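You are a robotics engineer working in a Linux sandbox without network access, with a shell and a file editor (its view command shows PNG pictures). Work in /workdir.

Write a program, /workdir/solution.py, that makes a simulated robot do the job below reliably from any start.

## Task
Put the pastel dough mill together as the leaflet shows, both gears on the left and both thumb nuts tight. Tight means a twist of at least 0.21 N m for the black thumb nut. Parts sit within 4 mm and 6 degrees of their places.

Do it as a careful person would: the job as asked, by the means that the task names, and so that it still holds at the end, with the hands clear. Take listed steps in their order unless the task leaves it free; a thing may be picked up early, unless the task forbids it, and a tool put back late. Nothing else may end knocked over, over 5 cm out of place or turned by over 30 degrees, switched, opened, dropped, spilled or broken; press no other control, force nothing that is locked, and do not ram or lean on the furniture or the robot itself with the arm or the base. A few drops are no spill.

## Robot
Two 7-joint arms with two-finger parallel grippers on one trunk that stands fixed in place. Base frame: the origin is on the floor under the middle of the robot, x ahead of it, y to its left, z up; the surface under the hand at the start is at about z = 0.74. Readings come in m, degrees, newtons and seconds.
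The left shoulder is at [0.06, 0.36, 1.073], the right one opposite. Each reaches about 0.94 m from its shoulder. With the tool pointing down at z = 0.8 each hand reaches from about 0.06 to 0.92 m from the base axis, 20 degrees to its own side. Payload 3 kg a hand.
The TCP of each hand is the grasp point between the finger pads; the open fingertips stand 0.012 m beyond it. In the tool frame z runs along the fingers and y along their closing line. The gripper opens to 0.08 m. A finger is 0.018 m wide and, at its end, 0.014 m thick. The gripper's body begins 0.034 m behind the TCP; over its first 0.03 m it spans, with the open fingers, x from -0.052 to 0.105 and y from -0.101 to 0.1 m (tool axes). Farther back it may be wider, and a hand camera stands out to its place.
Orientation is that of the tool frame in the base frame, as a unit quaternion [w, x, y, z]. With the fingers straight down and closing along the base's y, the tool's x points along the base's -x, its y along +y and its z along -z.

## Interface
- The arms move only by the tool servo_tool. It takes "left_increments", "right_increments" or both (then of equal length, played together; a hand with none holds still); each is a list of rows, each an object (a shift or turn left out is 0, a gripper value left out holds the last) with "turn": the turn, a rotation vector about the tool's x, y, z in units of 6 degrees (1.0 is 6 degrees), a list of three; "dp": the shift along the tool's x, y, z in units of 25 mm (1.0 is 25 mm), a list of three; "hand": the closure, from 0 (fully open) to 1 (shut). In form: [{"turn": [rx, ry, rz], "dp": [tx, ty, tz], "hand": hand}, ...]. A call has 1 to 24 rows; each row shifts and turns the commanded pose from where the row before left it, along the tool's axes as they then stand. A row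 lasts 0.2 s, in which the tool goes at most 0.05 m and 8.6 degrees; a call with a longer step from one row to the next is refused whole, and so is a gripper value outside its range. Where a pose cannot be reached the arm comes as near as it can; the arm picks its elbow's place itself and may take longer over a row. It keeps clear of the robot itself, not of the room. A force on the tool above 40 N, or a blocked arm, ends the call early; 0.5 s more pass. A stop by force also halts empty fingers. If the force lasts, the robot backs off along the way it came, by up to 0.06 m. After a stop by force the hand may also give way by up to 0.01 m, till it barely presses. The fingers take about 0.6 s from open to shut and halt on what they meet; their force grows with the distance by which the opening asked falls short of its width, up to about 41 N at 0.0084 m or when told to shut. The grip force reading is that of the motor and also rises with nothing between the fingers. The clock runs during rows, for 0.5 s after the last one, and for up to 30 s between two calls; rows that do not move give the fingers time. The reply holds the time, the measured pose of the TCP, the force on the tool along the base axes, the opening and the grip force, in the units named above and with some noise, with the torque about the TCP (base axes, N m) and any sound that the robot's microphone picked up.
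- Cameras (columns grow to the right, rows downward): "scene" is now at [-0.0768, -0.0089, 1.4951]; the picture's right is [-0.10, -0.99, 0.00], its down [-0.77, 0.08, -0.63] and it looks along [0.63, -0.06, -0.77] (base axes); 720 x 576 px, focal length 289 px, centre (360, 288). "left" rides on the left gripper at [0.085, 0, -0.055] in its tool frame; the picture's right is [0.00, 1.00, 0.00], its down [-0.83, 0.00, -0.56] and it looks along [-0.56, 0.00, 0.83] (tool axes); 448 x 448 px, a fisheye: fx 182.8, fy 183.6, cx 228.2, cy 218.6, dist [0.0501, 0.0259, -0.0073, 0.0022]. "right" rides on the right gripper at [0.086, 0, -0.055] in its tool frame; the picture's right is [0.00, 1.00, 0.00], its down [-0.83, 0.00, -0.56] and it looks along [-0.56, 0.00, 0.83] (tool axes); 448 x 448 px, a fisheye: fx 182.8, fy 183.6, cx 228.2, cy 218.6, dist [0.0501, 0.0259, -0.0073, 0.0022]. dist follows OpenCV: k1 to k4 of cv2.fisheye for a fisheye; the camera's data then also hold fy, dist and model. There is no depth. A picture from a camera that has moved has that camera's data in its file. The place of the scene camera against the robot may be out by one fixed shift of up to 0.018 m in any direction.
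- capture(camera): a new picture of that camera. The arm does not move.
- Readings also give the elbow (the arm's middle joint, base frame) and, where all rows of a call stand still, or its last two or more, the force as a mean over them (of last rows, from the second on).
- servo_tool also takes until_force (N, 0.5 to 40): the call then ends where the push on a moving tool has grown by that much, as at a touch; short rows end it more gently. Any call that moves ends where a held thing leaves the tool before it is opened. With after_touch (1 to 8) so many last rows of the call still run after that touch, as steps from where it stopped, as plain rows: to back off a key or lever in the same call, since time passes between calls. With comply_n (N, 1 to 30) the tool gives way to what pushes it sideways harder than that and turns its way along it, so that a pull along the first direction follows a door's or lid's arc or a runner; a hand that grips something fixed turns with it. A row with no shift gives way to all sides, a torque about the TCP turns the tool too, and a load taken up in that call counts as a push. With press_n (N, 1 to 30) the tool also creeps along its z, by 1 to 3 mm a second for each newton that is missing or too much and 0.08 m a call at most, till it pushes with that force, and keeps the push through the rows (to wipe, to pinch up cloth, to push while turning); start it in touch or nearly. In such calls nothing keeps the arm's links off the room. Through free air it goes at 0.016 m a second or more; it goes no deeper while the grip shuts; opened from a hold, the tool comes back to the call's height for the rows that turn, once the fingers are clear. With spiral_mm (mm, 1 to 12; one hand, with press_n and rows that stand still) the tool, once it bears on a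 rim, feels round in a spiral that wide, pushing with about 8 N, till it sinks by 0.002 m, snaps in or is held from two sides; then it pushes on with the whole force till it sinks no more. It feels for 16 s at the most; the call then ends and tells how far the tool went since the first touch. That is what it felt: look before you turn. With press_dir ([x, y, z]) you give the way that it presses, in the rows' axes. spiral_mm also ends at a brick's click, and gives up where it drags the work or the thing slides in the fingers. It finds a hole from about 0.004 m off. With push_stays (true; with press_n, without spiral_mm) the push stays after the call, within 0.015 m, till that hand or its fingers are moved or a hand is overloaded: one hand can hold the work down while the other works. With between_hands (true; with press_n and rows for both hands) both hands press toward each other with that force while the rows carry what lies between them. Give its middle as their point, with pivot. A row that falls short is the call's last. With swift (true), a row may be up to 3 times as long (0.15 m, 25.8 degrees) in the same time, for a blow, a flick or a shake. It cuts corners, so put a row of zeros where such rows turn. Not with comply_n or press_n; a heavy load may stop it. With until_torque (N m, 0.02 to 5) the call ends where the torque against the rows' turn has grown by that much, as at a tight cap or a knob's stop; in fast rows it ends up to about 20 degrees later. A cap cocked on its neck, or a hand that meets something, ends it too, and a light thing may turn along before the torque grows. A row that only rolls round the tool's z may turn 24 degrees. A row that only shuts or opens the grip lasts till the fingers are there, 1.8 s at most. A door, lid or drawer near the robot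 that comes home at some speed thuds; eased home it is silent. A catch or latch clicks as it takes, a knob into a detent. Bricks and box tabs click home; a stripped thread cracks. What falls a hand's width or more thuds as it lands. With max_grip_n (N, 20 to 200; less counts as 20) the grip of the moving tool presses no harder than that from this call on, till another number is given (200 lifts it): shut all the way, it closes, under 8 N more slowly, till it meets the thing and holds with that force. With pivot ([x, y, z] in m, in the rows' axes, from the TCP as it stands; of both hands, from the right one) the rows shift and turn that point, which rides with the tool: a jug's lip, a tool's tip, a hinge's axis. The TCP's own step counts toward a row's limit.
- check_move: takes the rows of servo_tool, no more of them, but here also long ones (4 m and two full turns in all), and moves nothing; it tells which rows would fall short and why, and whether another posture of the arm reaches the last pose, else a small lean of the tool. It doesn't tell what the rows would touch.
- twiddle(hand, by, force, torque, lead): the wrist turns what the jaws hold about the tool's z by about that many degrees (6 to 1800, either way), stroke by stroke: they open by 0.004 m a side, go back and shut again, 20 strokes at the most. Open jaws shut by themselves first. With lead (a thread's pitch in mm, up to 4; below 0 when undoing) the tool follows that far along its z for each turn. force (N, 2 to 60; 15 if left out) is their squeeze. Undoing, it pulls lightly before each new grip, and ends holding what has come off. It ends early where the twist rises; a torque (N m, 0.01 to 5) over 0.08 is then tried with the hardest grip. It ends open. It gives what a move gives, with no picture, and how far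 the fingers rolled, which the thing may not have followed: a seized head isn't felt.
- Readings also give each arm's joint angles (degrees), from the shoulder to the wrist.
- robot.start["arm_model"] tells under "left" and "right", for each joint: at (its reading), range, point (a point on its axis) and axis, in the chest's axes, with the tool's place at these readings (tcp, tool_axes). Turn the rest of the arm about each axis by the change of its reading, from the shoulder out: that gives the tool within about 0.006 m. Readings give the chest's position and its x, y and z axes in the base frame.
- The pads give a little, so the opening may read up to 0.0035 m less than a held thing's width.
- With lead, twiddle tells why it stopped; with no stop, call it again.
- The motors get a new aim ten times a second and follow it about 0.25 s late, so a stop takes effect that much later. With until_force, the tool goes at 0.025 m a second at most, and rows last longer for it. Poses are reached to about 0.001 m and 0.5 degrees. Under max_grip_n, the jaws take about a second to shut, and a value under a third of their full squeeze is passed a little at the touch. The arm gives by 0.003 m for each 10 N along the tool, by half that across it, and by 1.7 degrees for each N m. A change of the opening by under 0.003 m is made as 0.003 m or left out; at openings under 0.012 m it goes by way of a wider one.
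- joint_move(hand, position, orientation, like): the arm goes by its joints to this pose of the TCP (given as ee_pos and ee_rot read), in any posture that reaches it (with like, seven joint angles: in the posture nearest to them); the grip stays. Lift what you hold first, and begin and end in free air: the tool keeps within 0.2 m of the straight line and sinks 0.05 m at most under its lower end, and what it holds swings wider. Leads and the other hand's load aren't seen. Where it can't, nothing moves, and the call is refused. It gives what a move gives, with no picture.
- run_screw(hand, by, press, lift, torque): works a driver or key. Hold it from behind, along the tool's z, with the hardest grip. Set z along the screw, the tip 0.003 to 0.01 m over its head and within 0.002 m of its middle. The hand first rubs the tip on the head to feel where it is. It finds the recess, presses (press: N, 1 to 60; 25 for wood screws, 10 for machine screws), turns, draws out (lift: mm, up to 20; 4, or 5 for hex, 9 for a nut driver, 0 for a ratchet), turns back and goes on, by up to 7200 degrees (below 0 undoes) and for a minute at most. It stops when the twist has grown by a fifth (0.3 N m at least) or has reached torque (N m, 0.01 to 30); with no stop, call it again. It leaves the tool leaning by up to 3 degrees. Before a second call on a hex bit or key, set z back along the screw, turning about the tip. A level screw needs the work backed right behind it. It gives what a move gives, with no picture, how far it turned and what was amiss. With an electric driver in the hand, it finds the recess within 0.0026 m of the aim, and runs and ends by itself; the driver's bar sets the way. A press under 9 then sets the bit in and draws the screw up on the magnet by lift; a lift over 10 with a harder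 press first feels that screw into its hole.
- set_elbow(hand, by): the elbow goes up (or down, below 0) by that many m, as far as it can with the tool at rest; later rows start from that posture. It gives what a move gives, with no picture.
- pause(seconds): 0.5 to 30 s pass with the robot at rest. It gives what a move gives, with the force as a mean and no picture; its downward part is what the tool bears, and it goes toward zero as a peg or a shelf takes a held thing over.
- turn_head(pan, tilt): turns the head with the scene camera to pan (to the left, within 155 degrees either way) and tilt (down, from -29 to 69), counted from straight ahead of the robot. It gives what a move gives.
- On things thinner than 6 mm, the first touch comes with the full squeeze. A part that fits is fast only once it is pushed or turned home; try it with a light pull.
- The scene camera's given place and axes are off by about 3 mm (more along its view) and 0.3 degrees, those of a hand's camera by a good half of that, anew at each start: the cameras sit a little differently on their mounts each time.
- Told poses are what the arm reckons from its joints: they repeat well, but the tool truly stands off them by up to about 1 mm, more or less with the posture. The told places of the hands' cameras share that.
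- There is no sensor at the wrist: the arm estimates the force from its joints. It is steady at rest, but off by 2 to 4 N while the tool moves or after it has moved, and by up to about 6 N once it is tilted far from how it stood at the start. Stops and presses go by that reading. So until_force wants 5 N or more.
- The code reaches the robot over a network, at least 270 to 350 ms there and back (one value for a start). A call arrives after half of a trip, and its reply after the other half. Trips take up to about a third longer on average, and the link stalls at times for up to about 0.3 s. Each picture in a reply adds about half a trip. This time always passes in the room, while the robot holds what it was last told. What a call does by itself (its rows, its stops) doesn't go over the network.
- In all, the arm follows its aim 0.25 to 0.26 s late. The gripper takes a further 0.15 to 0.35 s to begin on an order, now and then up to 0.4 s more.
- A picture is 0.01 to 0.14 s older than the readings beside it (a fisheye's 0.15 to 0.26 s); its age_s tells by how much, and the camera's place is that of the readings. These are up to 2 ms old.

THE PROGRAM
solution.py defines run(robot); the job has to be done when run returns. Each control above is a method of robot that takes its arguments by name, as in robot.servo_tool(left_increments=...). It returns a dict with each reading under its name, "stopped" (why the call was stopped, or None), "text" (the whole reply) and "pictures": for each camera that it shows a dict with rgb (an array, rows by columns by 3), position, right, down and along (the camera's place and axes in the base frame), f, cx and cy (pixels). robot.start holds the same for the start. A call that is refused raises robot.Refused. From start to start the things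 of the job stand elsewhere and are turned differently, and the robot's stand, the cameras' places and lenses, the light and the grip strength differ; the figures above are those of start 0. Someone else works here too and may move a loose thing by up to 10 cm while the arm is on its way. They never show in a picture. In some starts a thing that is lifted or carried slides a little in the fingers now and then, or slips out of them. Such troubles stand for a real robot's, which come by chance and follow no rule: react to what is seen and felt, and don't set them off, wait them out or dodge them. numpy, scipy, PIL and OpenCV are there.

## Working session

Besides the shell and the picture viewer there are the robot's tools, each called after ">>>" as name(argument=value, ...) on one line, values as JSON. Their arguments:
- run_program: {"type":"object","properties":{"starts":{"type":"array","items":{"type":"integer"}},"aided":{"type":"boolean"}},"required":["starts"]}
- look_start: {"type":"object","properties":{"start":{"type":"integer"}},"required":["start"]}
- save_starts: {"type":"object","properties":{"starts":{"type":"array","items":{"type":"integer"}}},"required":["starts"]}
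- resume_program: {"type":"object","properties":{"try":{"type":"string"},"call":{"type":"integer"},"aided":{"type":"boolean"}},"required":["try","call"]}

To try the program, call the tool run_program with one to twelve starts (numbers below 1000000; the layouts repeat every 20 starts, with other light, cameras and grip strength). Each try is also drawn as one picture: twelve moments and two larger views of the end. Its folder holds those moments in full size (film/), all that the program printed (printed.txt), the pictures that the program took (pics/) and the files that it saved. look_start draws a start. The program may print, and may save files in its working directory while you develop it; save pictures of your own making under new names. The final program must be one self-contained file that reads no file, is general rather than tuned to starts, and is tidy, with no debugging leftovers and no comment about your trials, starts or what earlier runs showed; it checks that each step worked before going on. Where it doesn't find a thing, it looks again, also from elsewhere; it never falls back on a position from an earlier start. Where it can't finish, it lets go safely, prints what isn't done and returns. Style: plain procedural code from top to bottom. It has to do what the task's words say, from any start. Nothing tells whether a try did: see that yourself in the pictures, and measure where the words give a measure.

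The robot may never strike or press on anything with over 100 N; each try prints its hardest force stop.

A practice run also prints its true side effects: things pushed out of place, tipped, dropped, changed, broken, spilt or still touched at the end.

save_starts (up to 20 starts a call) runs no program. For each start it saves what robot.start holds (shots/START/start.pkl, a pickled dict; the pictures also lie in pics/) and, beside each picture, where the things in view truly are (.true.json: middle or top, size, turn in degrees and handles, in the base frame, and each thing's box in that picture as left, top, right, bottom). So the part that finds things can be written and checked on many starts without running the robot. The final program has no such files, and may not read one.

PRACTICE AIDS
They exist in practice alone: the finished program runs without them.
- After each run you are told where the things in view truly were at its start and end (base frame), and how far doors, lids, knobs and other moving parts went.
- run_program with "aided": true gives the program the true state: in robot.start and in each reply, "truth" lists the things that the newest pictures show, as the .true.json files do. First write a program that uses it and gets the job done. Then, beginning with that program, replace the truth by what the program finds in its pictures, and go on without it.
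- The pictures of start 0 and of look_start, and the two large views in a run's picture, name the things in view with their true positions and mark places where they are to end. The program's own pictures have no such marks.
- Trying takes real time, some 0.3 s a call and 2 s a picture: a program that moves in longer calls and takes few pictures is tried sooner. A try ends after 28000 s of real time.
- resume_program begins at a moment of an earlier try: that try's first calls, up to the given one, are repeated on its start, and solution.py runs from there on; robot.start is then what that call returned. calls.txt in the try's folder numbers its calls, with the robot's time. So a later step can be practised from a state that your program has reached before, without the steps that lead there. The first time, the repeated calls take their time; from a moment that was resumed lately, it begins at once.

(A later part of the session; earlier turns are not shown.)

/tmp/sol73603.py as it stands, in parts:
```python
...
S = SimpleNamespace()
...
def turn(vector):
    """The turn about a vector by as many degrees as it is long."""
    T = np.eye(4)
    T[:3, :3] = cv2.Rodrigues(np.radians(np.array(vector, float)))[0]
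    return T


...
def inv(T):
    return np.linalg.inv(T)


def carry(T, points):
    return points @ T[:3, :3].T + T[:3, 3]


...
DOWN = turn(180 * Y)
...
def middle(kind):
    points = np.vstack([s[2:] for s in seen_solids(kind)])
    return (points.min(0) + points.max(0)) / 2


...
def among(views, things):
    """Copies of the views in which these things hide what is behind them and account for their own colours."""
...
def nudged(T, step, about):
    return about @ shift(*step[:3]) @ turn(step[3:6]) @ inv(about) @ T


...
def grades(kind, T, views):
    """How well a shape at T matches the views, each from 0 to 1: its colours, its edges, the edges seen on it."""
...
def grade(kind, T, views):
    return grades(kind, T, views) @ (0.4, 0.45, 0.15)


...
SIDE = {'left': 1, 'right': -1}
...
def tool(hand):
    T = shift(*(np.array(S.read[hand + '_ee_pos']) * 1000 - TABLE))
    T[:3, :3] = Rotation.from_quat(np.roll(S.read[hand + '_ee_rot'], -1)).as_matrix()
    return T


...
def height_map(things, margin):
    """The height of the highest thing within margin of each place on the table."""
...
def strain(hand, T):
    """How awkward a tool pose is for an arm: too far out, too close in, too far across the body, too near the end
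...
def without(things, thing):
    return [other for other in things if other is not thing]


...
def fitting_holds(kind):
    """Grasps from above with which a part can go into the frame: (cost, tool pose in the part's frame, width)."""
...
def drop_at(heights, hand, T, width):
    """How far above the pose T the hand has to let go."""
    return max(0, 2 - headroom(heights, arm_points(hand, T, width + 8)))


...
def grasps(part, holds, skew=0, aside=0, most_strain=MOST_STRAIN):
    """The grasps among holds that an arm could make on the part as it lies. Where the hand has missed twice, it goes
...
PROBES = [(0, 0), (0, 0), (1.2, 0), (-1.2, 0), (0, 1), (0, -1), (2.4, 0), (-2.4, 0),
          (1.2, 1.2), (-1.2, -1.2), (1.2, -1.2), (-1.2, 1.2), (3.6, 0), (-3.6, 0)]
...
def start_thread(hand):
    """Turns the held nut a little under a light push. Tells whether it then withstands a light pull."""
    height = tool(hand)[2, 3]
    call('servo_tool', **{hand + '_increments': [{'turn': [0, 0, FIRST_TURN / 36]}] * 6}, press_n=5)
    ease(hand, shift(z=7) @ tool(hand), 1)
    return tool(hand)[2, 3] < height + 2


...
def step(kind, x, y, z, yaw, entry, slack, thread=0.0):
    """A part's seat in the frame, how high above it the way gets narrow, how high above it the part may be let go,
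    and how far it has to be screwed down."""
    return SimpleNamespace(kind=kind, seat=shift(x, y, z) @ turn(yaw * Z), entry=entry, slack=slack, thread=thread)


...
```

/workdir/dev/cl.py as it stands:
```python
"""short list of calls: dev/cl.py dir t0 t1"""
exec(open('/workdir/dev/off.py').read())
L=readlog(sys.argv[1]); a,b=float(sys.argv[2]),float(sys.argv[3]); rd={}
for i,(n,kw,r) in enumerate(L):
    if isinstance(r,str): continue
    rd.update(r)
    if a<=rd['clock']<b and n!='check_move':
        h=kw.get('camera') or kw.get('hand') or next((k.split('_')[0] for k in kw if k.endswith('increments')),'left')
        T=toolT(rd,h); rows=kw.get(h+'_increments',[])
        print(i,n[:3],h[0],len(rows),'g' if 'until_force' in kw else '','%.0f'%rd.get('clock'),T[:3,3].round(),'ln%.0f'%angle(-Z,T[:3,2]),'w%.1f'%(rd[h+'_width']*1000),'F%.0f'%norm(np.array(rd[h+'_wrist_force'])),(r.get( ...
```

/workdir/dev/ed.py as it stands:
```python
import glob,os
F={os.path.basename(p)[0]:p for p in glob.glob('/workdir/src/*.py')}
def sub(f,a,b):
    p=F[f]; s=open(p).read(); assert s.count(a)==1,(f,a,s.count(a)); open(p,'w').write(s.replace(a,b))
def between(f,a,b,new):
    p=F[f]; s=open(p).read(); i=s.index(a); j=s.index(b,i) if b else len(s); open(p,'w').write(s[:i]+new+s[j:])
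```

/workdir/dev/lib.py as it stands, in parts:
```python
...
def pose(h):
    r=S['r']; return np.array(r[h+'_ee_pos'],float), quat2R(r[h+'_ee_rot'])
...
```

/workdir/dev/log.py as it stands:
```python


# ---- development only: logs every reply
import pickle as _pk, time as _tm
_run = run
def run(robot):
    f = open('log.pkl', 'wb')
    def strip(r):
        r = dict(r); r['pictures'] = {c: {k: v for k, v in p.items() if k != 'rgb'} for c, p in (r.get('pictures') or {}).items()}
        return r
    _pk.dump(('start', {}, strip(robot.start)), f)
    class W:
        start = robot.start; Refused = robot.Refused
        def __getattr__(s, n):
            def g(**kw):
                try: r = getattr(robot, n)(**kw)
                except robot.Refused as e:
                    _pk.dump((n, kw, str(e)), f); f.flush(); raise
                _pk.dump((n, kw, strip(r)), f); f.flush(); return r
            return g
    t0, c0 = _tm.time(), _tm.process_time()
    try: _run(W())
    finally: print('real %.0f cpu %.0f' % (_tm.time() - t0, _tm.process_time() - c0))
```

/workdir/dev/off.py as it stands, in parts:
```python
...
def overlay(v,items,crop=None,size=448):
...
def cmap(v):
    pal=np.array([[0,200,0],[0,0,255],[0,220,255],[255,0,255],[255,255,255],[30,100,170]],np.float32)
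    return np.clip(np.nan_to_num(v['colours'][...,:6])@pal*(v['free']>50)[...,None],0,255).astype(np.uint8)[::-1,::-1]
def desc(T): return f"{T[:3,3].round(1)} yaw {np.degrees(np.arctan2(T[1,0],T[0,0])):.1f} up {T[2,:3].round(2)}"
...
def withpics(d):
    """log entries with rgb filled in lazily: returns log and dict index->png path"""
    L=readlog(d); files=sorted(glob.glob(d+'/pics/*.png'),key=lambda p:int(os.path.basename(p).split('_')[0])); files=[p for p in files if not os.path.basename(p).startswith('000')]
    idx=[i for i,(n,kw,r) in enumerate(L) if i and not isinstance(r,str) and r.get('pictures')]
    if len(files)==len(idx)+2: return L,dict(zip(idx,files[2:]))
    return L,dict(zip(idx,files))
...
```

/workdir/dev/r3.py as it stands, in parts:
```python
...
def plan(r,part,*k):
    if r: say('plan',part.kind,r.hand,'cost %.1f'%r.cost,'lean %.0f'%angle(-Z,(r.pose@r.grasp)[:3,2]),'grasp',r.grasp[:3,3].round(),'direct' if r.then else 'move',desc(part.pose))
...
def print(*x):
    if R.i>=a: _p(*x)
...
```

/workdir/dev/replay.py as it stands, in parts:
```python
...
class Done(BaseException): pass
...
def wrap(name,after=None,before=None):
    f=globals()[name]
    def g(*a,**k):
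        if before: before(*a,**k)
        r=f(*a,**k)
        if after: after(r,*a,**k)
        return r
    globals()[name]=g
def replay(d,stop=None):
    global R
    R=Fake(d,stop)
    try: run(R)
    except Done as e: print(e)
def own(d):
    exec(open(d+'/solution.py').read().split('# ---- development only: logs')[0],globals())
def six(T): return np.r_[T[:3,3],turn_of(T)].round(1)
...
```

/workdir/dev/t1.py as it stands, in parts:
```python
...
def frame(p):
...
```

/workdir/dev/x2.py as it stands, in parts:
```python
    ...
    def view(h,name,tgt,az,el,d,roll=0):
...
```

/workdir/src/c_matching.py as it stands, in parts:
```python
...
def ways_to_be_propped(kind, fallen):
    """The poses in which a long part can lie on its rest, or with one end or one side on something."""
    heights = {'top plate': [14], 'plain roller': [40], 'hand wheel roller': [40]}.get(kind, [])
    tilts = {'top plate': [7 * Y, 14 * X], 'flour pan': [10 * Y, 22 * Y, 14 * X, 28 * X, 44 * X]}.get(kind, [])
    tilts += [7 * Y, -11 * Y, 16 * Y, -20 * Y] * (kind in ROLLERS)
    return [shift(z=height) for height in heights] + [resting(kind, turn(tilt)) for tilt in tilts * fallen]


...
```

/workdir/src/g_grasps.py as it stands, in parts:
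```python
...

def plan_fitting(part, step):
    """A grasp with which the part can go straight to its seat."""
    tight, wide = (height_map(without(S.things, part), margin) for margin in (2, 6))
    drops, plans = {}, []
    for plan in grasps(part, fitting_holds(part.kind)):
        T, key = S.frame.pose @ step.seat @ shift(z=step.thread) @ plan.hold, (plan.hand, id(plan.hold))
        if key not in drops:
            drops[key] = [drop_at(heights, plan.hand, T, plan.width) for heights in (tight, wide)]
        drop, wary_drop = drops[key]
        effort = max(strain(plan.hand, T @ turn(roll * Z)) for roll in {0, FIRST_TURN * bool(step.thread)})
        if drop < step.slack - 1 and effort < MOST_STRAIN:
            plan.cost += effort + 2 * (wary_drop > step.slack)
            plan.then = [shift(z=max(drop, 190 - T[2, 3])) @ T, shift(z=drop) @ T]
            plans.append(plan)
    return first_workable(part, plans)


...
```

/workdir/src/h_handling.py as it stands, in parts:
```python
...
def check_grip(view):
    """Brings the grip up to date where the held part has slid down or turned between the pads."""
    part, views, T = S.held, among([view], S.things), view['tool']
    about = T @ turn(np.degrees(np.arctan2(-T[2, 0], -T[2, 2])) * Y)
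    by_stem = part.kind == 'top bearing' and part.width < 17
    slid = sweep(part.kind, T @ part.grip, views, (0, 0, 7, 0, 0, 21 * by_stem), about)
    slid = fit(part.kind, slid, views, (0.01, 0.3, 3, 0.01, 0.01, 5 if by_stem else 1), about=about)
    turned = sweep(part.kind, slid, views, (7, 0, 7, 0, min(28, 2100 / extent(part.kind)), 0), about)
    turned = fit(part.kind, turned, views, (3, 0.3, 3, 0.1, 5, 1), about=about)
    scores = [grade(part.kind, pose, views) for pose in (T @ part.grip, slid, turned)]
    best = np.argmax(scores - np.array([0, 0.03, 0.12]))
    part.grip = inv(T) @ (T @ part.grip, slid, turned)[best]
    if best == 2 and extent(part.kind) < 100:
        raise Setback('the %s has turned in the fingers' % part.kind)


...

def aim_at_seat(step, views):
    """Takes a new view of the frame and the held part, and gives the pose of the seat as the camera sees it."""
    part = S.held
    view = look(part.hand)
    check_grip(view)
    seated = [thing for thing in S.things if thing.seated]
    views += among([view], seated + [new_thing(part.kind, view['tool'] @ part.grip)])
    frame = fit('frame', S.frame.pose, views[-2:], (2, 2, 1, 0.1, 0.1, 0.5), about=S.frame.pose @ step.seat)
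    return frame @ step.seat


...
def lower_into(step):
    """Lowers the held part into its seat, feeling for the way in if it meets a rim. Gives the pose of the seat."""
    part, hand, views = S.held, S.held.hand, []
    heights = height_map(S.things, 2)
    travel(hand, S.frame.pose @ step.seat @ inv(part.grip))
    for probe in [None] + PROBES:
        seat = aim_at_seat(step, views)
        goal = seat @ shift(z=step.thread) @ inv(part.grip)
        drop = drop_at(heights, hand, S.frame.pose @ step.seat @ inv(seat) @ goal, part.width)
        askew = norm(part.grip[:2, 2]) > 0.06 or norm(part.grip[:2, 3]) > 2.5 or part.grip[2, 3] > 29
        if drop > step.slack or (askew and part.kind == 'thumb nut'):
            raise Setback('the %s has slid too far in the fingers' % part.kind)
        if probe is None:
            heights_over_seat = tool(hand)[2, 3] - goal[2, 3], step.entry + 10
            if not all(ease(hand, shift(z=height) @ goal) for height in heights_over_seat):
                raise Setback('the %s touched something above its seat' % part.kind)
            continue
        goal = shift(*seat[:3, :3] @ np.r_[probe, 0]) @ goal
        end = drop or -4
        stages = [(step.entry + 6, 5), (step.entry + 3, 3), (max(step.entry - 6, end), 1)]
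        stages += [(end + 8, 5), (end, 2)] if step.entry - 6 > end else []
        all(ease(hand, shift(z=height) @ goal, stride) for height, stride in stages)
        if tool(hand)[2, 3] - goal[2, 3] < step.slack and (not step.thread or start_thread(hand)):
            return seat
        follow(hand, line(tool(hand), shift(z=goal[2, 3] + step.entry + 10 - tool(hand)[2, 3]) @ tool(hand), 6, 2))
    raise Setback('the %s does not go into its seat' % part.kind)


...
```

```bash
cd /workdir && python3 dev/cl.py runs/040_start31 375 430 | cut -c1-170 | head -36; cat dev/r3.py; cat dev/pp.py
```

```text
139 ser r 8 g 376 [ 760. -233.   33.] ln0 w75.5 F2  
140 ser r 2 g 377 [ 760. -234.   25.] ln0 w75.5 F0  
141 ser r 2 g 379 [ 760. -234.   22.] ln0 w75.5 F1  
142 ser r 1  381 [ 760. -234.   22.] ln0 w55.5 F1  
143 cap r 0  381 [ 760. -234.   22.] ln0 w55.5 F1  
144 ser r 22  386 [608. -15. 192.] ln0 w55.5 F2  
145 cap r 0  386 [608. -15. 192.] ln0 w55.5 F2  
146 ser r 1 g 388 [609. -14. 193.] ln0 w55.5 F1  
147 ser r 24 g 394 [608. -14.  76.] ln0 w55.5 F2  
148 ser r 7 g 396 [608. -14.  40.] ln0 w55.5 F2  
149 cap r 0  396 [608. -14.  40.] ln0 w55.5 F2  
150 ser r 2 g 398 [608. -14.  35.] ln0 w55.5 F2  
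151 ser r 2 g 399 [607. -13.  32.] ln0 w55.5 F1  
152 ser r 10 g 402 [608. -14.  30.] ln0 w55.5 F1 ght hand): the force on the tool changed by as much as  
153 ser r 2  403 [608. -14.  38.] ln0 w55.5 F1  
154 cap r 0  403 [608. -14.  38.] ln0 w55.5 F1  
155 ser r 1 g 405 [608. -14.  35.] ln0 w55.5 F1  
156 ser r 2 g 406 [607. -14.  31.] ln0 w55.5 F2  
157 ser r 9 g 408 [607. -14.  30.] ln0 w55.5 F1 ght hand): the force on the tool changed by as much as  
158 ser r 2  409 [607. -15.  38.] ln0 w55.5 F2  
159 cap r 0  409 [607. -15.  38.] ln0 w55.5 F2  
160 ser r 1 g 411 [608. -15.  35.] ln0 w55.5 F2  
161 ser r 2 g 412 [608. -15.  32.] ln0 w55.5 F2  
162 ser r 10 g 415 [608. -15.  30.] ln0 w55.5 F1 ght hand): the force on the tool changed by as much as  
163 ser r 2  416 [608. -14.  38.] ln0 w55.5 F1  
164 cap r 0  416 [608. -14.  38.] ln0 w55.5 F1  
165 ser r 1 g 418 [608. -14.  35.] ln0 w55.5 F2  
166 ser r 2 g 419 [607. -13.  32.] ln0 w55.5 F2  
167 ser r 10 g 421 [607. -13.  30.] ln0 w55.5 F3 ght hand): the force on the tool changed by as much as  
168 ser r 2  422 [606. -12.  38.] ln0 w55.5 F1  
169 cap r 0  422 [606. -12.  38.] ln0 w55.5 F1  
170 ser r 1 g 424 [610. -14.  35.] ln0 w55.5 F1  
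171 ser r 2 g 425 [610. -14.  35.] ln0 w55.5 F6  
172 ser r 13 g 427 [610. -14.  35.] ln0 w55.5 F2 ght hand): the force on the tool changed by as much as  
173 ser r 1  428 [609. -14.  38.] ln0 w55.5 F2  
174 cap r 0  428 [609. -14.  38.] ln0 w55.5 F2  
"""story of a run: dev/r3.py dir t0 t1 [picture calls]"""
exec(open('/workdir/dev/replay.py').read())
d=sys.argv[1]; own(d); a,b=at(d,float(sys.argv[2])),at(d,float(sys.argv[3])); want=[int(x) for x in sys.argv[4:]]; ims=[]
def say(*x):
    if R.i>=a: print(R.i,*x)
def plan(r,part,*k):
    if r: say('plan',part.kind,r.hand,'cost %.1f'%r.cost,'lean %.0f'%angle(-Z,(r.pose@r.grasp)[:3,2]),'grasp',r.grasp[:3,3].round(),'direct' if r.then else 'move',desc(part.pose))
wrap('first_workable',plan)
g0=[0]
def cg(r,view):
    p=S.held; c=shift(*carry(g0[0],middle(p.kind))); dd=six(inv(c)@p.grip@inv(g0[0])@c)
    if np.abs(dd).max()>0: say('slide',p.kind,dd)
wrap('check_grip',cg,lambda v: g0.__setitem__(0,S.held.grip.copy()))
wrap('lose',lambda r,t: say('lose',t.kind,desc(t.pose)))
def bm(r,kind,poses,views):
    if r[0]<0.55: say('  match',kind,'%.2f'%r[0],'' if r[1] is None else desc(r[1]))
wrap('best_match',bm)
def lk(v,hand):
    if R.i in want:
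        it=[(t.kind,t.pose) for t in S.things if t.kind!='leaflet']+([(S.held.kind,v['tool']@S.held.grip)] if S.held else [])
        im=overlay(v,[],size=560) if os.environ.get('RAW') else overlay(v,it,size=560); cv2.putText(im,str(R.i),(2,14),0,0.5,(0,255,255),1); ims.append(im)
wrap('look',lk)
def ez(r,hand,goal,*k):
    if not r: say('  stop',hand,'miss',(tool(hand)-goal)[:3,3].round(1),S.read[hand+'_wrist_force'],'at',(inv(S.frame.pose)@tool(hand))[:3,3].round(1))
wrap('ease',ez)
_p=print
def print(*x):
    if R.i>=a: _p(*x)
replay(d,b)
if ims: tile(ims,3,'viz/a.png')
"""pictures of a run by call number: dev/pp.py dir out calls..."""
import sys,glob,os,cv2,numpy as np
d=sys.argv[1]
caps=[(int(l.split()[0]),l.split()[1]) for l in open(d+'/calls.txt') if 'capture' in l]
files=sorted((p for p in glob.glob(d+'/pics/*.png') if not os.path.basename(p).startswith('000')),key=lambda p:int(os.path.basename(p).split('_')[0]))
ims=[]
for (n,t),p in zip(caps,files):
    if str(n) in sys.argv[3:]:
        im=cv2.imread(p)[::-1,::-1][30:400,40:410]; im=cv2.resize(im,(440,440),interpolation=cv2.INTER_CUBIC); cv2.putText(im,'%d %s'%(n,t),(2,14),0,0.5,(0,255,255),1); ims.append(im)
while len(ims)%4: ims.append(ims[0]*0)
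cv2.imwrite(sys.argv[2],np.vstack([np.hstack(ims[i:i+4]) for i in range(0,len(ims),4)]))
```

```bash
cd /workdir && cat dev/replay.py; (python3 dev/r3.py runs/040_start26 436 482 166 169 173 > /tmp/o0.txt 2>&1; cp viz/a.png /tmp/a26.png) ; cat /tmp/o0.txt | cut -c1-160
```

```text
"""replay(dir, hooks): runs the code that made a log against its logged replies"""
exec(open('/workdir/dev/off.py').read())
class Done(BaseException): pass
class Fake:
    class Refused(Exception): pass
    def __init__(s,d,stop=None):
        s.L,s.P=withpics(d); s.start=s.L[0][2]; s.i=0; s.stop=stop
    def __getattr__(s,n):
        def g(**kw):
            s.i+=1
            if s.i>=len(s.L) or (s.stop and s.i>=s.stop): raise Done('end')
            m,k,r=s.L[s.i]
            if m!=n: raise Done('diverged at %d: %s vs logged %s'%(s.i,n,m))
            if isinstance(r,str): raise s.Refused(r)
            if s.i in s.P:
                h=k['camera']; r=dict(r,pictures={h:dict(r['pictures'][h],rgb=cv2.imread(s.P[s.i])[...,::-1])})
            return r
        return g
def wrap(name,after=None,before=None):
    f=globals()[name]
    def g(*a,**k):
        if before: before(*a,**k)
        r=f(*a,**k)
        if after: after(r,*a,**k)
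        return r
    globals()[name]=g
def replay(d,stop=None):
    global R
    R=Fake(d,stop)
    try: run(R)
    except Done as e: print(e)
def own(d):
    exec(open(d+'/solution.py').read().split('# ---- development only: logs')[0],globals())
def six(T): return np.r_[T[:3,3],turn_of(T)].round(1)
def quiet(d,stop=None):
    import io,contextlib
    with contextlib.redirect_stdout(io.StringIO()): replay(d,stop)
def at(d,t):
    for i,(n,k,r) in enumerate(readlog(d)):
        if not isinstance(r,str) and r.get('clock',0)>=t: return i
```

```bash
cd /workdir; cat /tmp/o0.txt | cut -c1-160; ls -la viz/a.png /tmp/a26.png; ls runs/040_start26/pics | wc -l; pgrep -af r3.py
```

```text
-rw-r--r-- 1 agent agent 1222029 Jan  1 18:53 /tmp/a26.png
-rw-r--r-- 1 agent agent 1222029 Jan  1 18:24 viz/a.png
142
```

```bash
cd /workdir && cat > /tmp/r4.py <<'EOF'
exec(open('/workdir/dev/replay.py').read())
d=sys.argv[1]; L,P=withpics(d)
print(len(P), sum(n=='capture' for n,k,r in L), len(glob.glob(d+'/pics/*.png')))
print(sorted(os.listdir(d+'/pics'))[:14])
own(d); replay(d,40)
EOF
timeout 500 python3 /tmp/r4.py runs/040_start26 2>&1 | tail -12; head -12 runs/040_start26/calls.txt
```

```text
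68 68 71
['000_left.json', '000_left.png', '000_right.json', '000_right.png', '000_scene.json', '000_scene.png', '004_left.json', '004_left.png', '006_left.json', '006_left.png', '009_left.json', '009_left.png', '013_right.json', '013_right.png']
end
1 3.6 s servo_tool
2 5.9 s servo_tool
3 6.3 s capture
4 9.6 s servo_tool
5 9.9 s capture
6 13.5 s servo_tool
7 13.8 s capture
8 19.8 s servo_tool
9 23.9 s servo_tool
10 24.3 s capture
11 27.6 s servo_tool
12 28.0 s capture
```

```bash
cd /workdir && cat > /tmp/r4.py <<'EOF'
exec(open('/workdir/dev/replay.py').read())
d=sys.argv[1]; L,P=withpics(d)
own(d); 
def cg(r,view):
    print(R.i,'grip',six(inv(S.held.grip)@DOWN))
wrap('check_grip',cg)
def pu(r,part,plan):
    print(R.i,'picked: planned',six(plan.hold@DOWN),'got',six(inv(part.grip)@DOWN),'z',tool(part.hand)[2,3].round(1),desc(part.pose))
wrap('pick_up',pu)
def aim(r,step,views): print(R.i,'  seat',six(inv(S.frame.pose@step.seat)@r))
wrap('aim_at_seat',aim)
replay(d,int(sys.argv[2]))
EOF
(timeout 560 python3 /tmp/r4.py runs/040_start26 190 > /tmp/o0.txt 2>&1 & timeout 560 python3 /tmp/r4.py runs/040_start31 170 > /tmp/o1.txt 2>&1; wait); cut -c1-200 /tmp/o0.txt /tmp/o1.txt
```

```text
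42 picked: planned [-14.   0.  20.   0.  -0.   0.] got [-13.5   0.2  20.3   0.2  -0.4   0.6] z 20.5 [522.8 366.4   0.5] yaw 60.5 up [-0. -0.  1.]
At 124 s, the left arm was held up on its way.
diverged at 44: check_move vs logged servo_tool
41 picked: planned [-14.   0.  20.   0.  -0.   0.] got [-14.3  -0.3  19.7  -0.2   0.2  -0.3] z 21.4 [655.7 329.3   1. ] yaw 35.9 up [-0. -0.  1.]
At 120 s, the left arm was held up on its way.
diverged at 43: check_move vs logged servo_tool
```

```bash
cd /workdir && python3 - <<'EOF'
s=open('dev/replay.py').read()
s=s.replace("""    exec(open(d+'/solution.py').read().split('# ---- development only: logs')[0],globals())""","""    exec(open(d+'/solution.py').read().replace(open('/workdir/dev/log.py').read(),''),globals())""")
open('dev/replay.py','w').write(s)
EOF
(timeout 560 python3 /tmp/r4.py runs/040_start26 190 > /tmp/o0.txt 2>&1 & timeout 560 python3 /tmp/r4.py runs/040_start31 170 > /tmp/o1.txt 2>&1; wait); cut -c1-200 /tmp/o0.txt /tmp/o1.txt | grep -v '^ *flour\|drop'
```

```text
42 picked: planned [-14.   0.  20.   0.  -0.   0.] got [-13.5   0.2  20.3   0.2  -0.4   0.6] z 20.5 [522.8 366.4   0.5] yaw 60.5 up [-0. -0.  1.]
62 picked: planned [-14.   0.  20.   0.  -0.   0.] got [-14.6   0.1  19.8   0.1   0.    0.5] z 31.6 [572.4 311.7   9.4] yaw 28.5 up [-0.17  0.    0.98]
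85 picked: planned [ -2.2   0.   18.7   0.  -16.    0. ] got [ -2.1  -0.   18.5   0.4 -15.9  -0.1] z 18.8 [788.1 -29.8   0. ] yaw -29.2 up [0. 0. 1.]
102 picked: planned [ 14.  -0.  20.   0.  -0. 180.] got [ 14.5   0.1  20.4   0.1   0.2 179.9] z 21.1 [ 819.7 -160.     0.5] yaw -119.8 up [-0.  0.  1.]
126 picked: planned [-14.   0.  20.   0.  -0.   0.] got [-13.9  -0.1  20.4   0.2  -0.1   0.6] z 28.5 [658.6  49.4   8.2] yaw -92.2 up [-0.  0.  1.]
148 picked: planned [-18.9   0.   18.9   0.    8.    0. ] got [-18.8  -0.1  18.8   0.4   8.3   0.6] z 26.7 [657.9  52.9   7.7] yaw -96.4 up [ 0. -0.  1.]
166 picked: planned [-14.   0.  20.   0.  -0.   0.] got [-13.4  -0.2  19.5  -0.3   0.3  -0.3] z 19.8 [576.4 521.1   0.3] yaw -64.2 up [ 0. -0.  1.]
169 grip [-13.4  -0.3  15.6  -0.3   0.3  -0.4]
169   seat [ 0.3  0.5 -0.1  0.  -0.   0.2]
173 grip [-13.4  -0.3  15.6  -0.3   0.3  -0.4]
173   seat [ 0.3  0.2 -0.1  0.  -0.1  0.2]
178 grip [-13.4  -0.3  15.6  -0.3   0.3  -0.4]
178   seat [ 0.2 -0.  -0.2  0.1 -0.1  0. ]
183 grip [-13.4  -0.3  15.6  -0.3   0.3  -0.4]
183   seat [ 0.1  0.1 -0.3  0.1 -0.1 -0. ]
188 grip [-13.5  -0.1  18.7  -0.3   0.3  -0.5]
188   seat [ 0.1  0.2 -0.1  0.1 -0.   0. ]
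end
41 picked: planned [-14.   0.  20.   0.  -0.   0.] got [-14.3  -0.3  19.7  -0.2   0.2  -0.3] z 21.4 [655.7 329.3   1. ] yaw 35.9 up [-0. -0.  1.]
63 picked: planned [-14.   0.  20.   0.  -0.   0.] got [-13.5  -0.4  19.5  -0.1   0.1  -1. ] z 20.7 [710.6 284.    1.2] yaw -103.8 up [-0.  0.  1.]
85 picked: planned [-21.1   0.   18.9   0.   -8.    0. ] got [-20.8   0.4  19.1  -0.2  -8.   -0.2] z 19.9 [750.4  26.6   0.7] yaw 104.2 up [-0. -0.  1.]
103 picked: planned [ 14.  -0.  20.   0.  -0. 180.] got [  13.4   -0.1   19.7    0.1   -0.4 -179.2] z 20.5 [ 799.  -322.     0.5] yaw -90.2 up [0. 0. 1.]
123 picked: planned [ 14.  -0.  20.   0.  -0. 180.] got [ 13.5  -0.1  19.8  -0.1  -0.4 179.9] z 21.4 [ 764.6 -226.3    1.2] yaw -90.0 up [-0.  0.  1.]
143 picked: planned [ 14.  -0.  20.   0.  -0. 180.] got [  14.    -0.1   20.4    0.1    0.1 -179.8] z 21.9 [ 760.5 -219.6    1.2] yaw -90.2 up [-0.  0.  1.]
145 grip [  14.    -0.1   20.4    0.1    0.1 -179.8]
145   seat [-0.4 -0.   0.1  0.1 -0.  -0.1]
149 grip [  14.     0.2   17.7    0.1    0.1 -179.9]
149   seat [-0.4 -0.5 -0.2  0.   0.1  0.1]
154 grip [  14.     0.2   17.7    0.1    0.1 -179.9]
154   seat [-0.5 -0.7 -0.2 -0.1  0.1  0.2]
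159 grip [  14.     0.2   17.7    0.1    0.1 -179.9]
159   seat [-0.5 -0.7 -0.2 -0.   0.1  0.2]
164 grip [  14.     0.2   17.7    0.1    0.1 -179.9]
164   seat [-0.5 -0.7 -0.3 -0.1  0.1  0.2]
169 grip [  14.     0.5   17.9    0.1    0.1 -180. ]
169   seat [-0.5 -0.6 -0.4 -0.1  0.1  0.2]
end
```

```bash
cd /workdir && cat > /tmp/r5.py <<'EOF'
exec(open('/workdir/dev/replay.py').read())
d=sys.argv[1]; L,P=withpics(d)
own(d); keep=[]
def cg(view):
    part, views, T = S.held, among([view], S.things), view['tool']
    about = T @ turn(np.degrees(np.arctan2(-T[2, 0], -T[2, 2])) * Y)
    g=[grade(part.kind, nudged(T@part.grip, z*np.eye(6)[2], about), views) for z in range(-6,7)]
    print(R.i,'h%.1f'%inv(part.grip)[2,3],' '.join('%2.0f'%(100*x) for x in g))
    if R.i in (int(x) for x in sys.argv[3:]): keep.append(overlay(view,[(part.kind,T@part.grip)],crop=(carry(T@part.grip,middle(part.kind)),75),size=600))
wrap('check_grip',None,cg)
replay(d,int(sys.argv[2]))
cv2.imwrite('/tmp/g%s.png'%d[-2:],np.hstack(keep))
EOF
(timeout 560 python3 /tmp/r5.py runs/040_start26 190 169 > /tmp/o0.txt 2>&1 & timeout 560 python3 /tmp/r5.py runs/040_start31 160 149 > /tmp/o1.txt 2>&1; wait); cut -c1-200 /tmp/o0.txt /tmp/o1.txt | grep -v '^ *flour\|drop'; python3 -c "
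import cv2,numpy as np
cv2.imwrite('/tmp/o.png',np.hstack([cv2.imread('/tmp/g26.png'),cv2.imread('/tmp/g31.png')]))"
```

```text
169 h19.5 45 48 53 48 47 48 48 48 46 40 35 33 33
173 h15.6 35 37 36 41 41 40 46 40 42 43 46 46 43
178 h15.6 34 36 36 39 41 41 46 42 43 44 45 46 42
183 h15.6 35 37 36 40 42 40 45 40 40 44 45 46 42
188 h15.6 36 38 39 39 37 38 43 46 43 45 42 37 34
end
145 h20.4 41 41 46 48 44 47 51 45 37 32 28 26 25
149 h20.4 40 38 44 49 46 46 47 43 36 27 18 13 13
154 h17.7 34 34 36 37 39 45 50 48 49 46 41 33 26
159 h17.7 37 37 39 40 40 45 49 48 50 47 42 33 26
end
```

View /tmp/o.png

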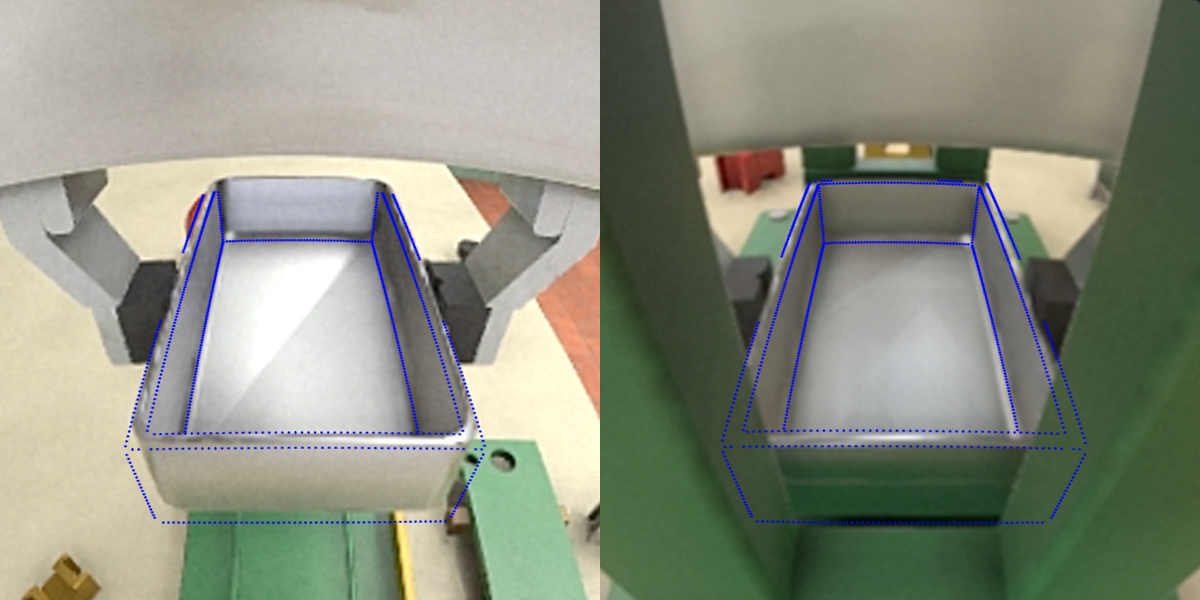

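```bash
cd /workdir && cat > /tmp/e2.py <<'EOF'
exec(open('/workdir/dev/ed.py').read())
sub('h',"""    best = np.argmax(scores - np.array([0, 0.03, 0.12]))
""","""    risen = slid[2, 3] > (T @ part.grip)[2, 3] + 0.5
    best = np.argmax(scores - np.array([0, 0.12 if risen else 0.03, 0.12]))
""")
sub('h',"""    for probe in [None] + PROBES:
""","""    for count, probe in enumerate([None] + PROBES):
""")
sub('h',"""        if tool(hand)[2, 3] - goal[2, 3] < step.slack and (not step.thread or start_thread(hand)):
""","""        down = tool(hand)[2, 3] - goal[2, 3] < step.slack + min(count / 4, 2)
        if down and (not step.thread or start_thread(hand)):
""")
EOF
python3 /tmp/e2.py; python3 dev/cl.py runs/040_start20 200 380 | cut -c1-150 | grep -v '^[0-9]* cap' | head -50
```

```text
62 ser l 16  203 [429. 242. 100.] ln8 w76.0 F3  
64 ser l 5  207 [428. 242. 200.] ln8 w76.0 F2  
66 ser l 16  214 [425. 261. 105.] ln8 w76.0 F3  
68 ser l 1  216 [425. 261. 105.] ln8 w76.0 F3  
69 ser l 16  220 [421. 260. 102.] ln8 w76.0 F2  
71 ser l 7 g 225 [423. 260.  68.] ln8 w76.0 F3  
72 ser l 8 g 227 [426. 261.  28.] ln8 w76.0 F4  
73 ser l 2 g 228 [425. 260.  22.] ln8 w76.0 F3  
74 ser l 3 g 230 [426. 261.  17.] ln8 w76.0 F3  
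75 ser l 1  232 [425. 261.  17.] ln8 w56.2 F3  
78 ser l 24  240 [560. 554.  48.] ln8 w55.8 F3  
79 ser l 5 g 242 [560. 554.  23.] ln8 w55.8 F2  
80 ser l 5 g 244 [561. 555.  18.] ln8 w55.8 F4  
81 ser l 1  246 [560. 555.  16.] ln8 w64.0 F2  
83 ser l 18  253 [580. 520.  98.] ln0 w64.0 F2  
85 ser l 1  255 [580. 520.  98.] ln0 w76.0 F2  
86 ser l 16  259 [580. 520.  98.] ln0 w76.0 F2  
88 ser l 7 g 262 [581. 521.  65.] ln0 w76.0 F4  
89 ser l 8 g 265 [581. 520.  27.] ln0 w76.0 F1  
90 ser l 2 g 266 [581. 521.  19.] ln0 w76.0 F3  
91 ser l 3 g 268 [581. 520.  15.] ln0 w76.0 F4  
92 ser l 1  269 [581. 520.  15.] ln0 w56.2 F2  
95 ser l 11  275 [459. 519.  42.] ln0 w46.0 F2 eft hand): the held thing left the tool; the commanded  
96 ser l 1  276 [459. 519.  42.] ln0 w53.4 F2  
97 ser l 8  279 [459. 519. 200.] ln0 w53.4 F2  
98 ser l 14  282 [460. 520. 190.] ln0 w53.4 F2  
100 ser l 19  288 [460. 520. 191.] ln0 w53.4 F3  
102 ser l 19  293 [460. 520. 189.] ln0 w53.4 F2  
105 ser l 12  304 [482. 520.  98.] ln0 w53.4 F3  
107 ser l 1  306 [482. 520.  98.] ln0 w75.7 F3  
108 ser l 16  310 [483. 519.  97.] ln0 w75.7 F2  
110 ser l 7 g 314 [483. 517.  65.] ln0 w75.7 F3  
111 ser l 8 g 316 [483. 517.  27.] ln0 w75.7 F3  
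112 ser l 2 g 318 [484. 518.  19.] ln0 w75.7 F3  
113 ser l 3 g 319 [482. 518.  15.] ln0 w75.7 F2  
114 ser l 1  321 [482. 518.  15.] ln0 w56.2 F2  
117 ser l 10  327 [580. 520.  42.] ln0 w56.2 F2  
118 ser l 5 g 328 [580. 520.  19.] ln0 w56.2 F1  
119 ser l 5 g 330 [580. 520.  15.] ln0 w56.2 F7  
120 ser l 1  332 [580. 520.  15.] ln0 w64.0 F2  
121 ser l 16  346 [400. 619. 348.] ln0 w64.0 F2  
123 ser r 22  351 [ 672. -136.  117.] ln29 w59.7 F3  
125 ser r 1  353 [ 672. -136.  117.] ln29 w59.7 F2  
126 ser r 16  357 [ 672. -137.  119.] ln29 w59.7 F1  
128 ser r 9 g 360 [ 672. -135.   76.] ln28 w59.7 F3  
129 ser r 8 g 363 [ 671. -135.   39.] ln28 w59.7 F2  
130 ser r 3 g 364 [ 671. -136.   30.] ln28 w59.7 F2  
131 ser r 2 g 365 [ 671. -136.   26.] ln28 w59.7 F2  
132 ser r 1  367 [ 671. -135.   27.] ln28 w39.4 F2  
134 ser r 1  369 [ 671. -135.   27.] ln28 w47.6 F2  
```

View /workdir/runs/040_start20/film.png

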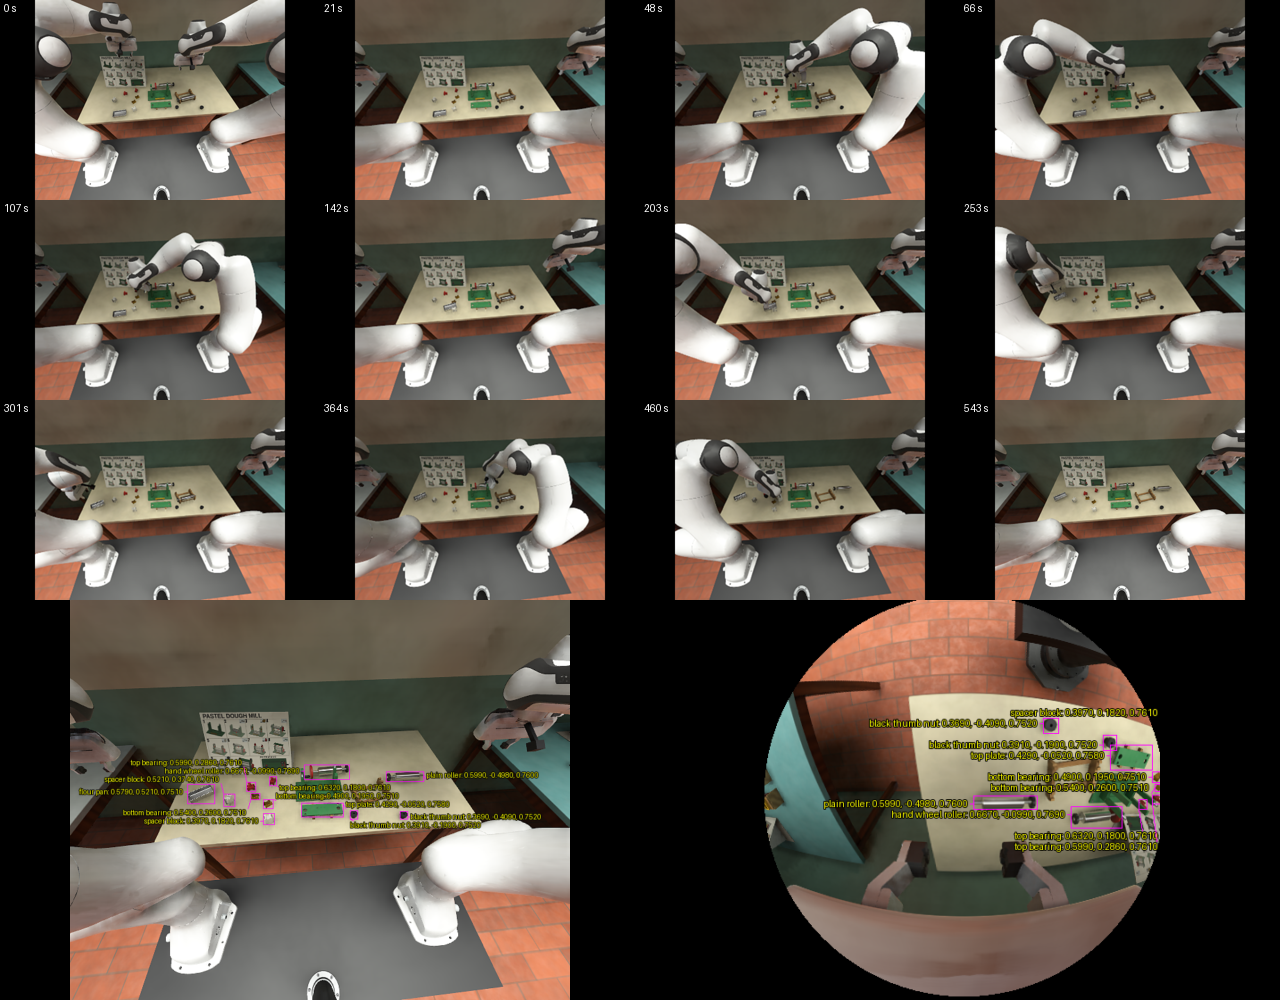

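```bash
cd /workdir && cat > /tmp/r6.py <<'EOF'
exec(open('/workdir/dev/replay.py').read())
d=sys.argv[1]; own(d)
def pf(part,step):
    if R.i<80: return
    pickle.dump(dict(things=[(t.kind,t.pose) for t in S.things],table=S.table,read={k:v for k,v in S.read.items() if k!='pictures'}),open('/tmp/s20_%d.pkl'%R.i,'wb'))
    tight = height_map(without(S.things, part), 2)
    print(R.i,desc(part.pose),'frame',desc(S.frame.pose),'barred',len(S.barred),'misses',len(S.misses))
    for hand in SIDE:
        rows=[]
        for c,h,w in fitting_holds(part.kind):
            T=S.frame.pose@step.seat@h
            rows.append((round(drop_at(tight,hand,T,w),1),round(strain(hand,T),1),six(h@DOWN).round()))
        rows.sort(key=lambda r:r[0]+r[1]); print(hand,*rows[:4],sep='\n   ')
    g=grasps(part,fitting_holds(part.kind)); print(len(g),set(p.hand for p in g))
    for t in S.things: print('  ',t.kind,(inv(S.frame.pose)@t.pose)[:3,3].round())
    raise Done('ok')
wrap('plan_fitting',None,pf)
def sa():
    if S.held.kind=='top plate': print('plate')
replay(d,140)
EOF
timeout 560 python3 /tmp/r6.py runs/040_start20 2>&1 | cut -c1-160
```

```text
135 drop tilt -111,271,160 up0.1,0.2,1.0
   flour -123,273,0 up0.0,0.0,1.0 move w56/56 ln8
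   203 the hand has no room at the flour pan
   flour -121,273,-1 up0.0,0.1,1.0 move w56/56 ln8
81 [580. 520.   0.] yaw -60.0 up [0. 0. 1.] frame [557.9 -49.8  -0.1] yaw -0.0 up [-0.  0.  1.] barred 0 misses 1
left
   (np.float64(7.9), np.float64(0.0), array([-20.,   0.,  20.,   0.,   8.,   0.]))
   (np.float64(8.6), np.float64(0.0), array([-26.,   0.,  20.,   0.,   8.,   0.]))
   (np.float64(9.6), np.float64(0.0), array([-14.,   0.,  20.,   0.,  -0.,   0.]))
   (np.float64(9.6), np.float64(0.0), array([-20.,   0.,  20.,   0.,  -0.,   0.]))
right
   (0, np.float64(0.0), array([ 14.,  -0.,  20.,   0.,  -0., 180.]))
   (0, np.float64(0.0), array([ 20.,  -0.,  20.,   0.,  -0., 180.]))
   (0, np.float64(0.0), array([ 20.,  -0.,  20., -13.,   0., 180.]))
   (0, np.float64(0.0), array([ 26.,  -0.,  20., -13.,   0., 180.]))
76 {'left'}
   frame [0. 0. 0.]
   leaflet [143. 341.   5.]
   top plate [-129.   -2.   14.]
   plate rest [-129.   -2.    0.]
   hand wheel roller [111. -66.  27.]
   plain roller [ -85. -252.   40.]
   roller rest [ -47. -243.    0.]
   thumb nut [-167. -140.    1.]
   thumb nut [-188. -359.    0.]
   top bearing [ 73. 229.   0.]
   top bearing [ 42. 336.  -0.]
   bottom bearing [-11. 218.   1.]
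   bottom bearing [-68. 245.   1.]
   spacer block [-37. 424.   1.]
   spacer block [-160.  232.    1.]
   flour pan [ 22. 570.   0.]
ok
```

```bash
cd /workdir && cat > /tmp/r7.py <<'EOF'
exec(open('/workdir/dev/replay.py').read())
d=sys.argv[1]; own(d); ims=[]
def g(r,kind,T,views):
    if R.i==133: 
        print(R.i,kind,'%.2f'%r,grades(kind,T,views),desc(T)); ims.append(overlay(views[0],[(kind,T)],size=600)); ims.append(cv2.resize(cmap(views[0]),(600,600)))
wrap('grade',g)
replay(d,135)
cv2.imwrite('/tmp/o.png',np.hstack(ims[-2:]))
EOF
timeout 560 python3 /tmp/r7.py runs/040_start20 2>&1 | cut -c1-160 | tail -5
```

```text
   flour -75,569,0 up-0.0,-0.0,1.0 move w56/56 ln0
   hand  111,-66,27 up0.1,-0.0,1.0 move w40/40 ln29
133 hand wheel roller 0.25 [0.32 0.21 0.13] [ 668.9 -115.6   27.8] yaw 97.3 up [0.07 0.01 1.  ]
   367 the fingers did not get the hand wheel r
end
```

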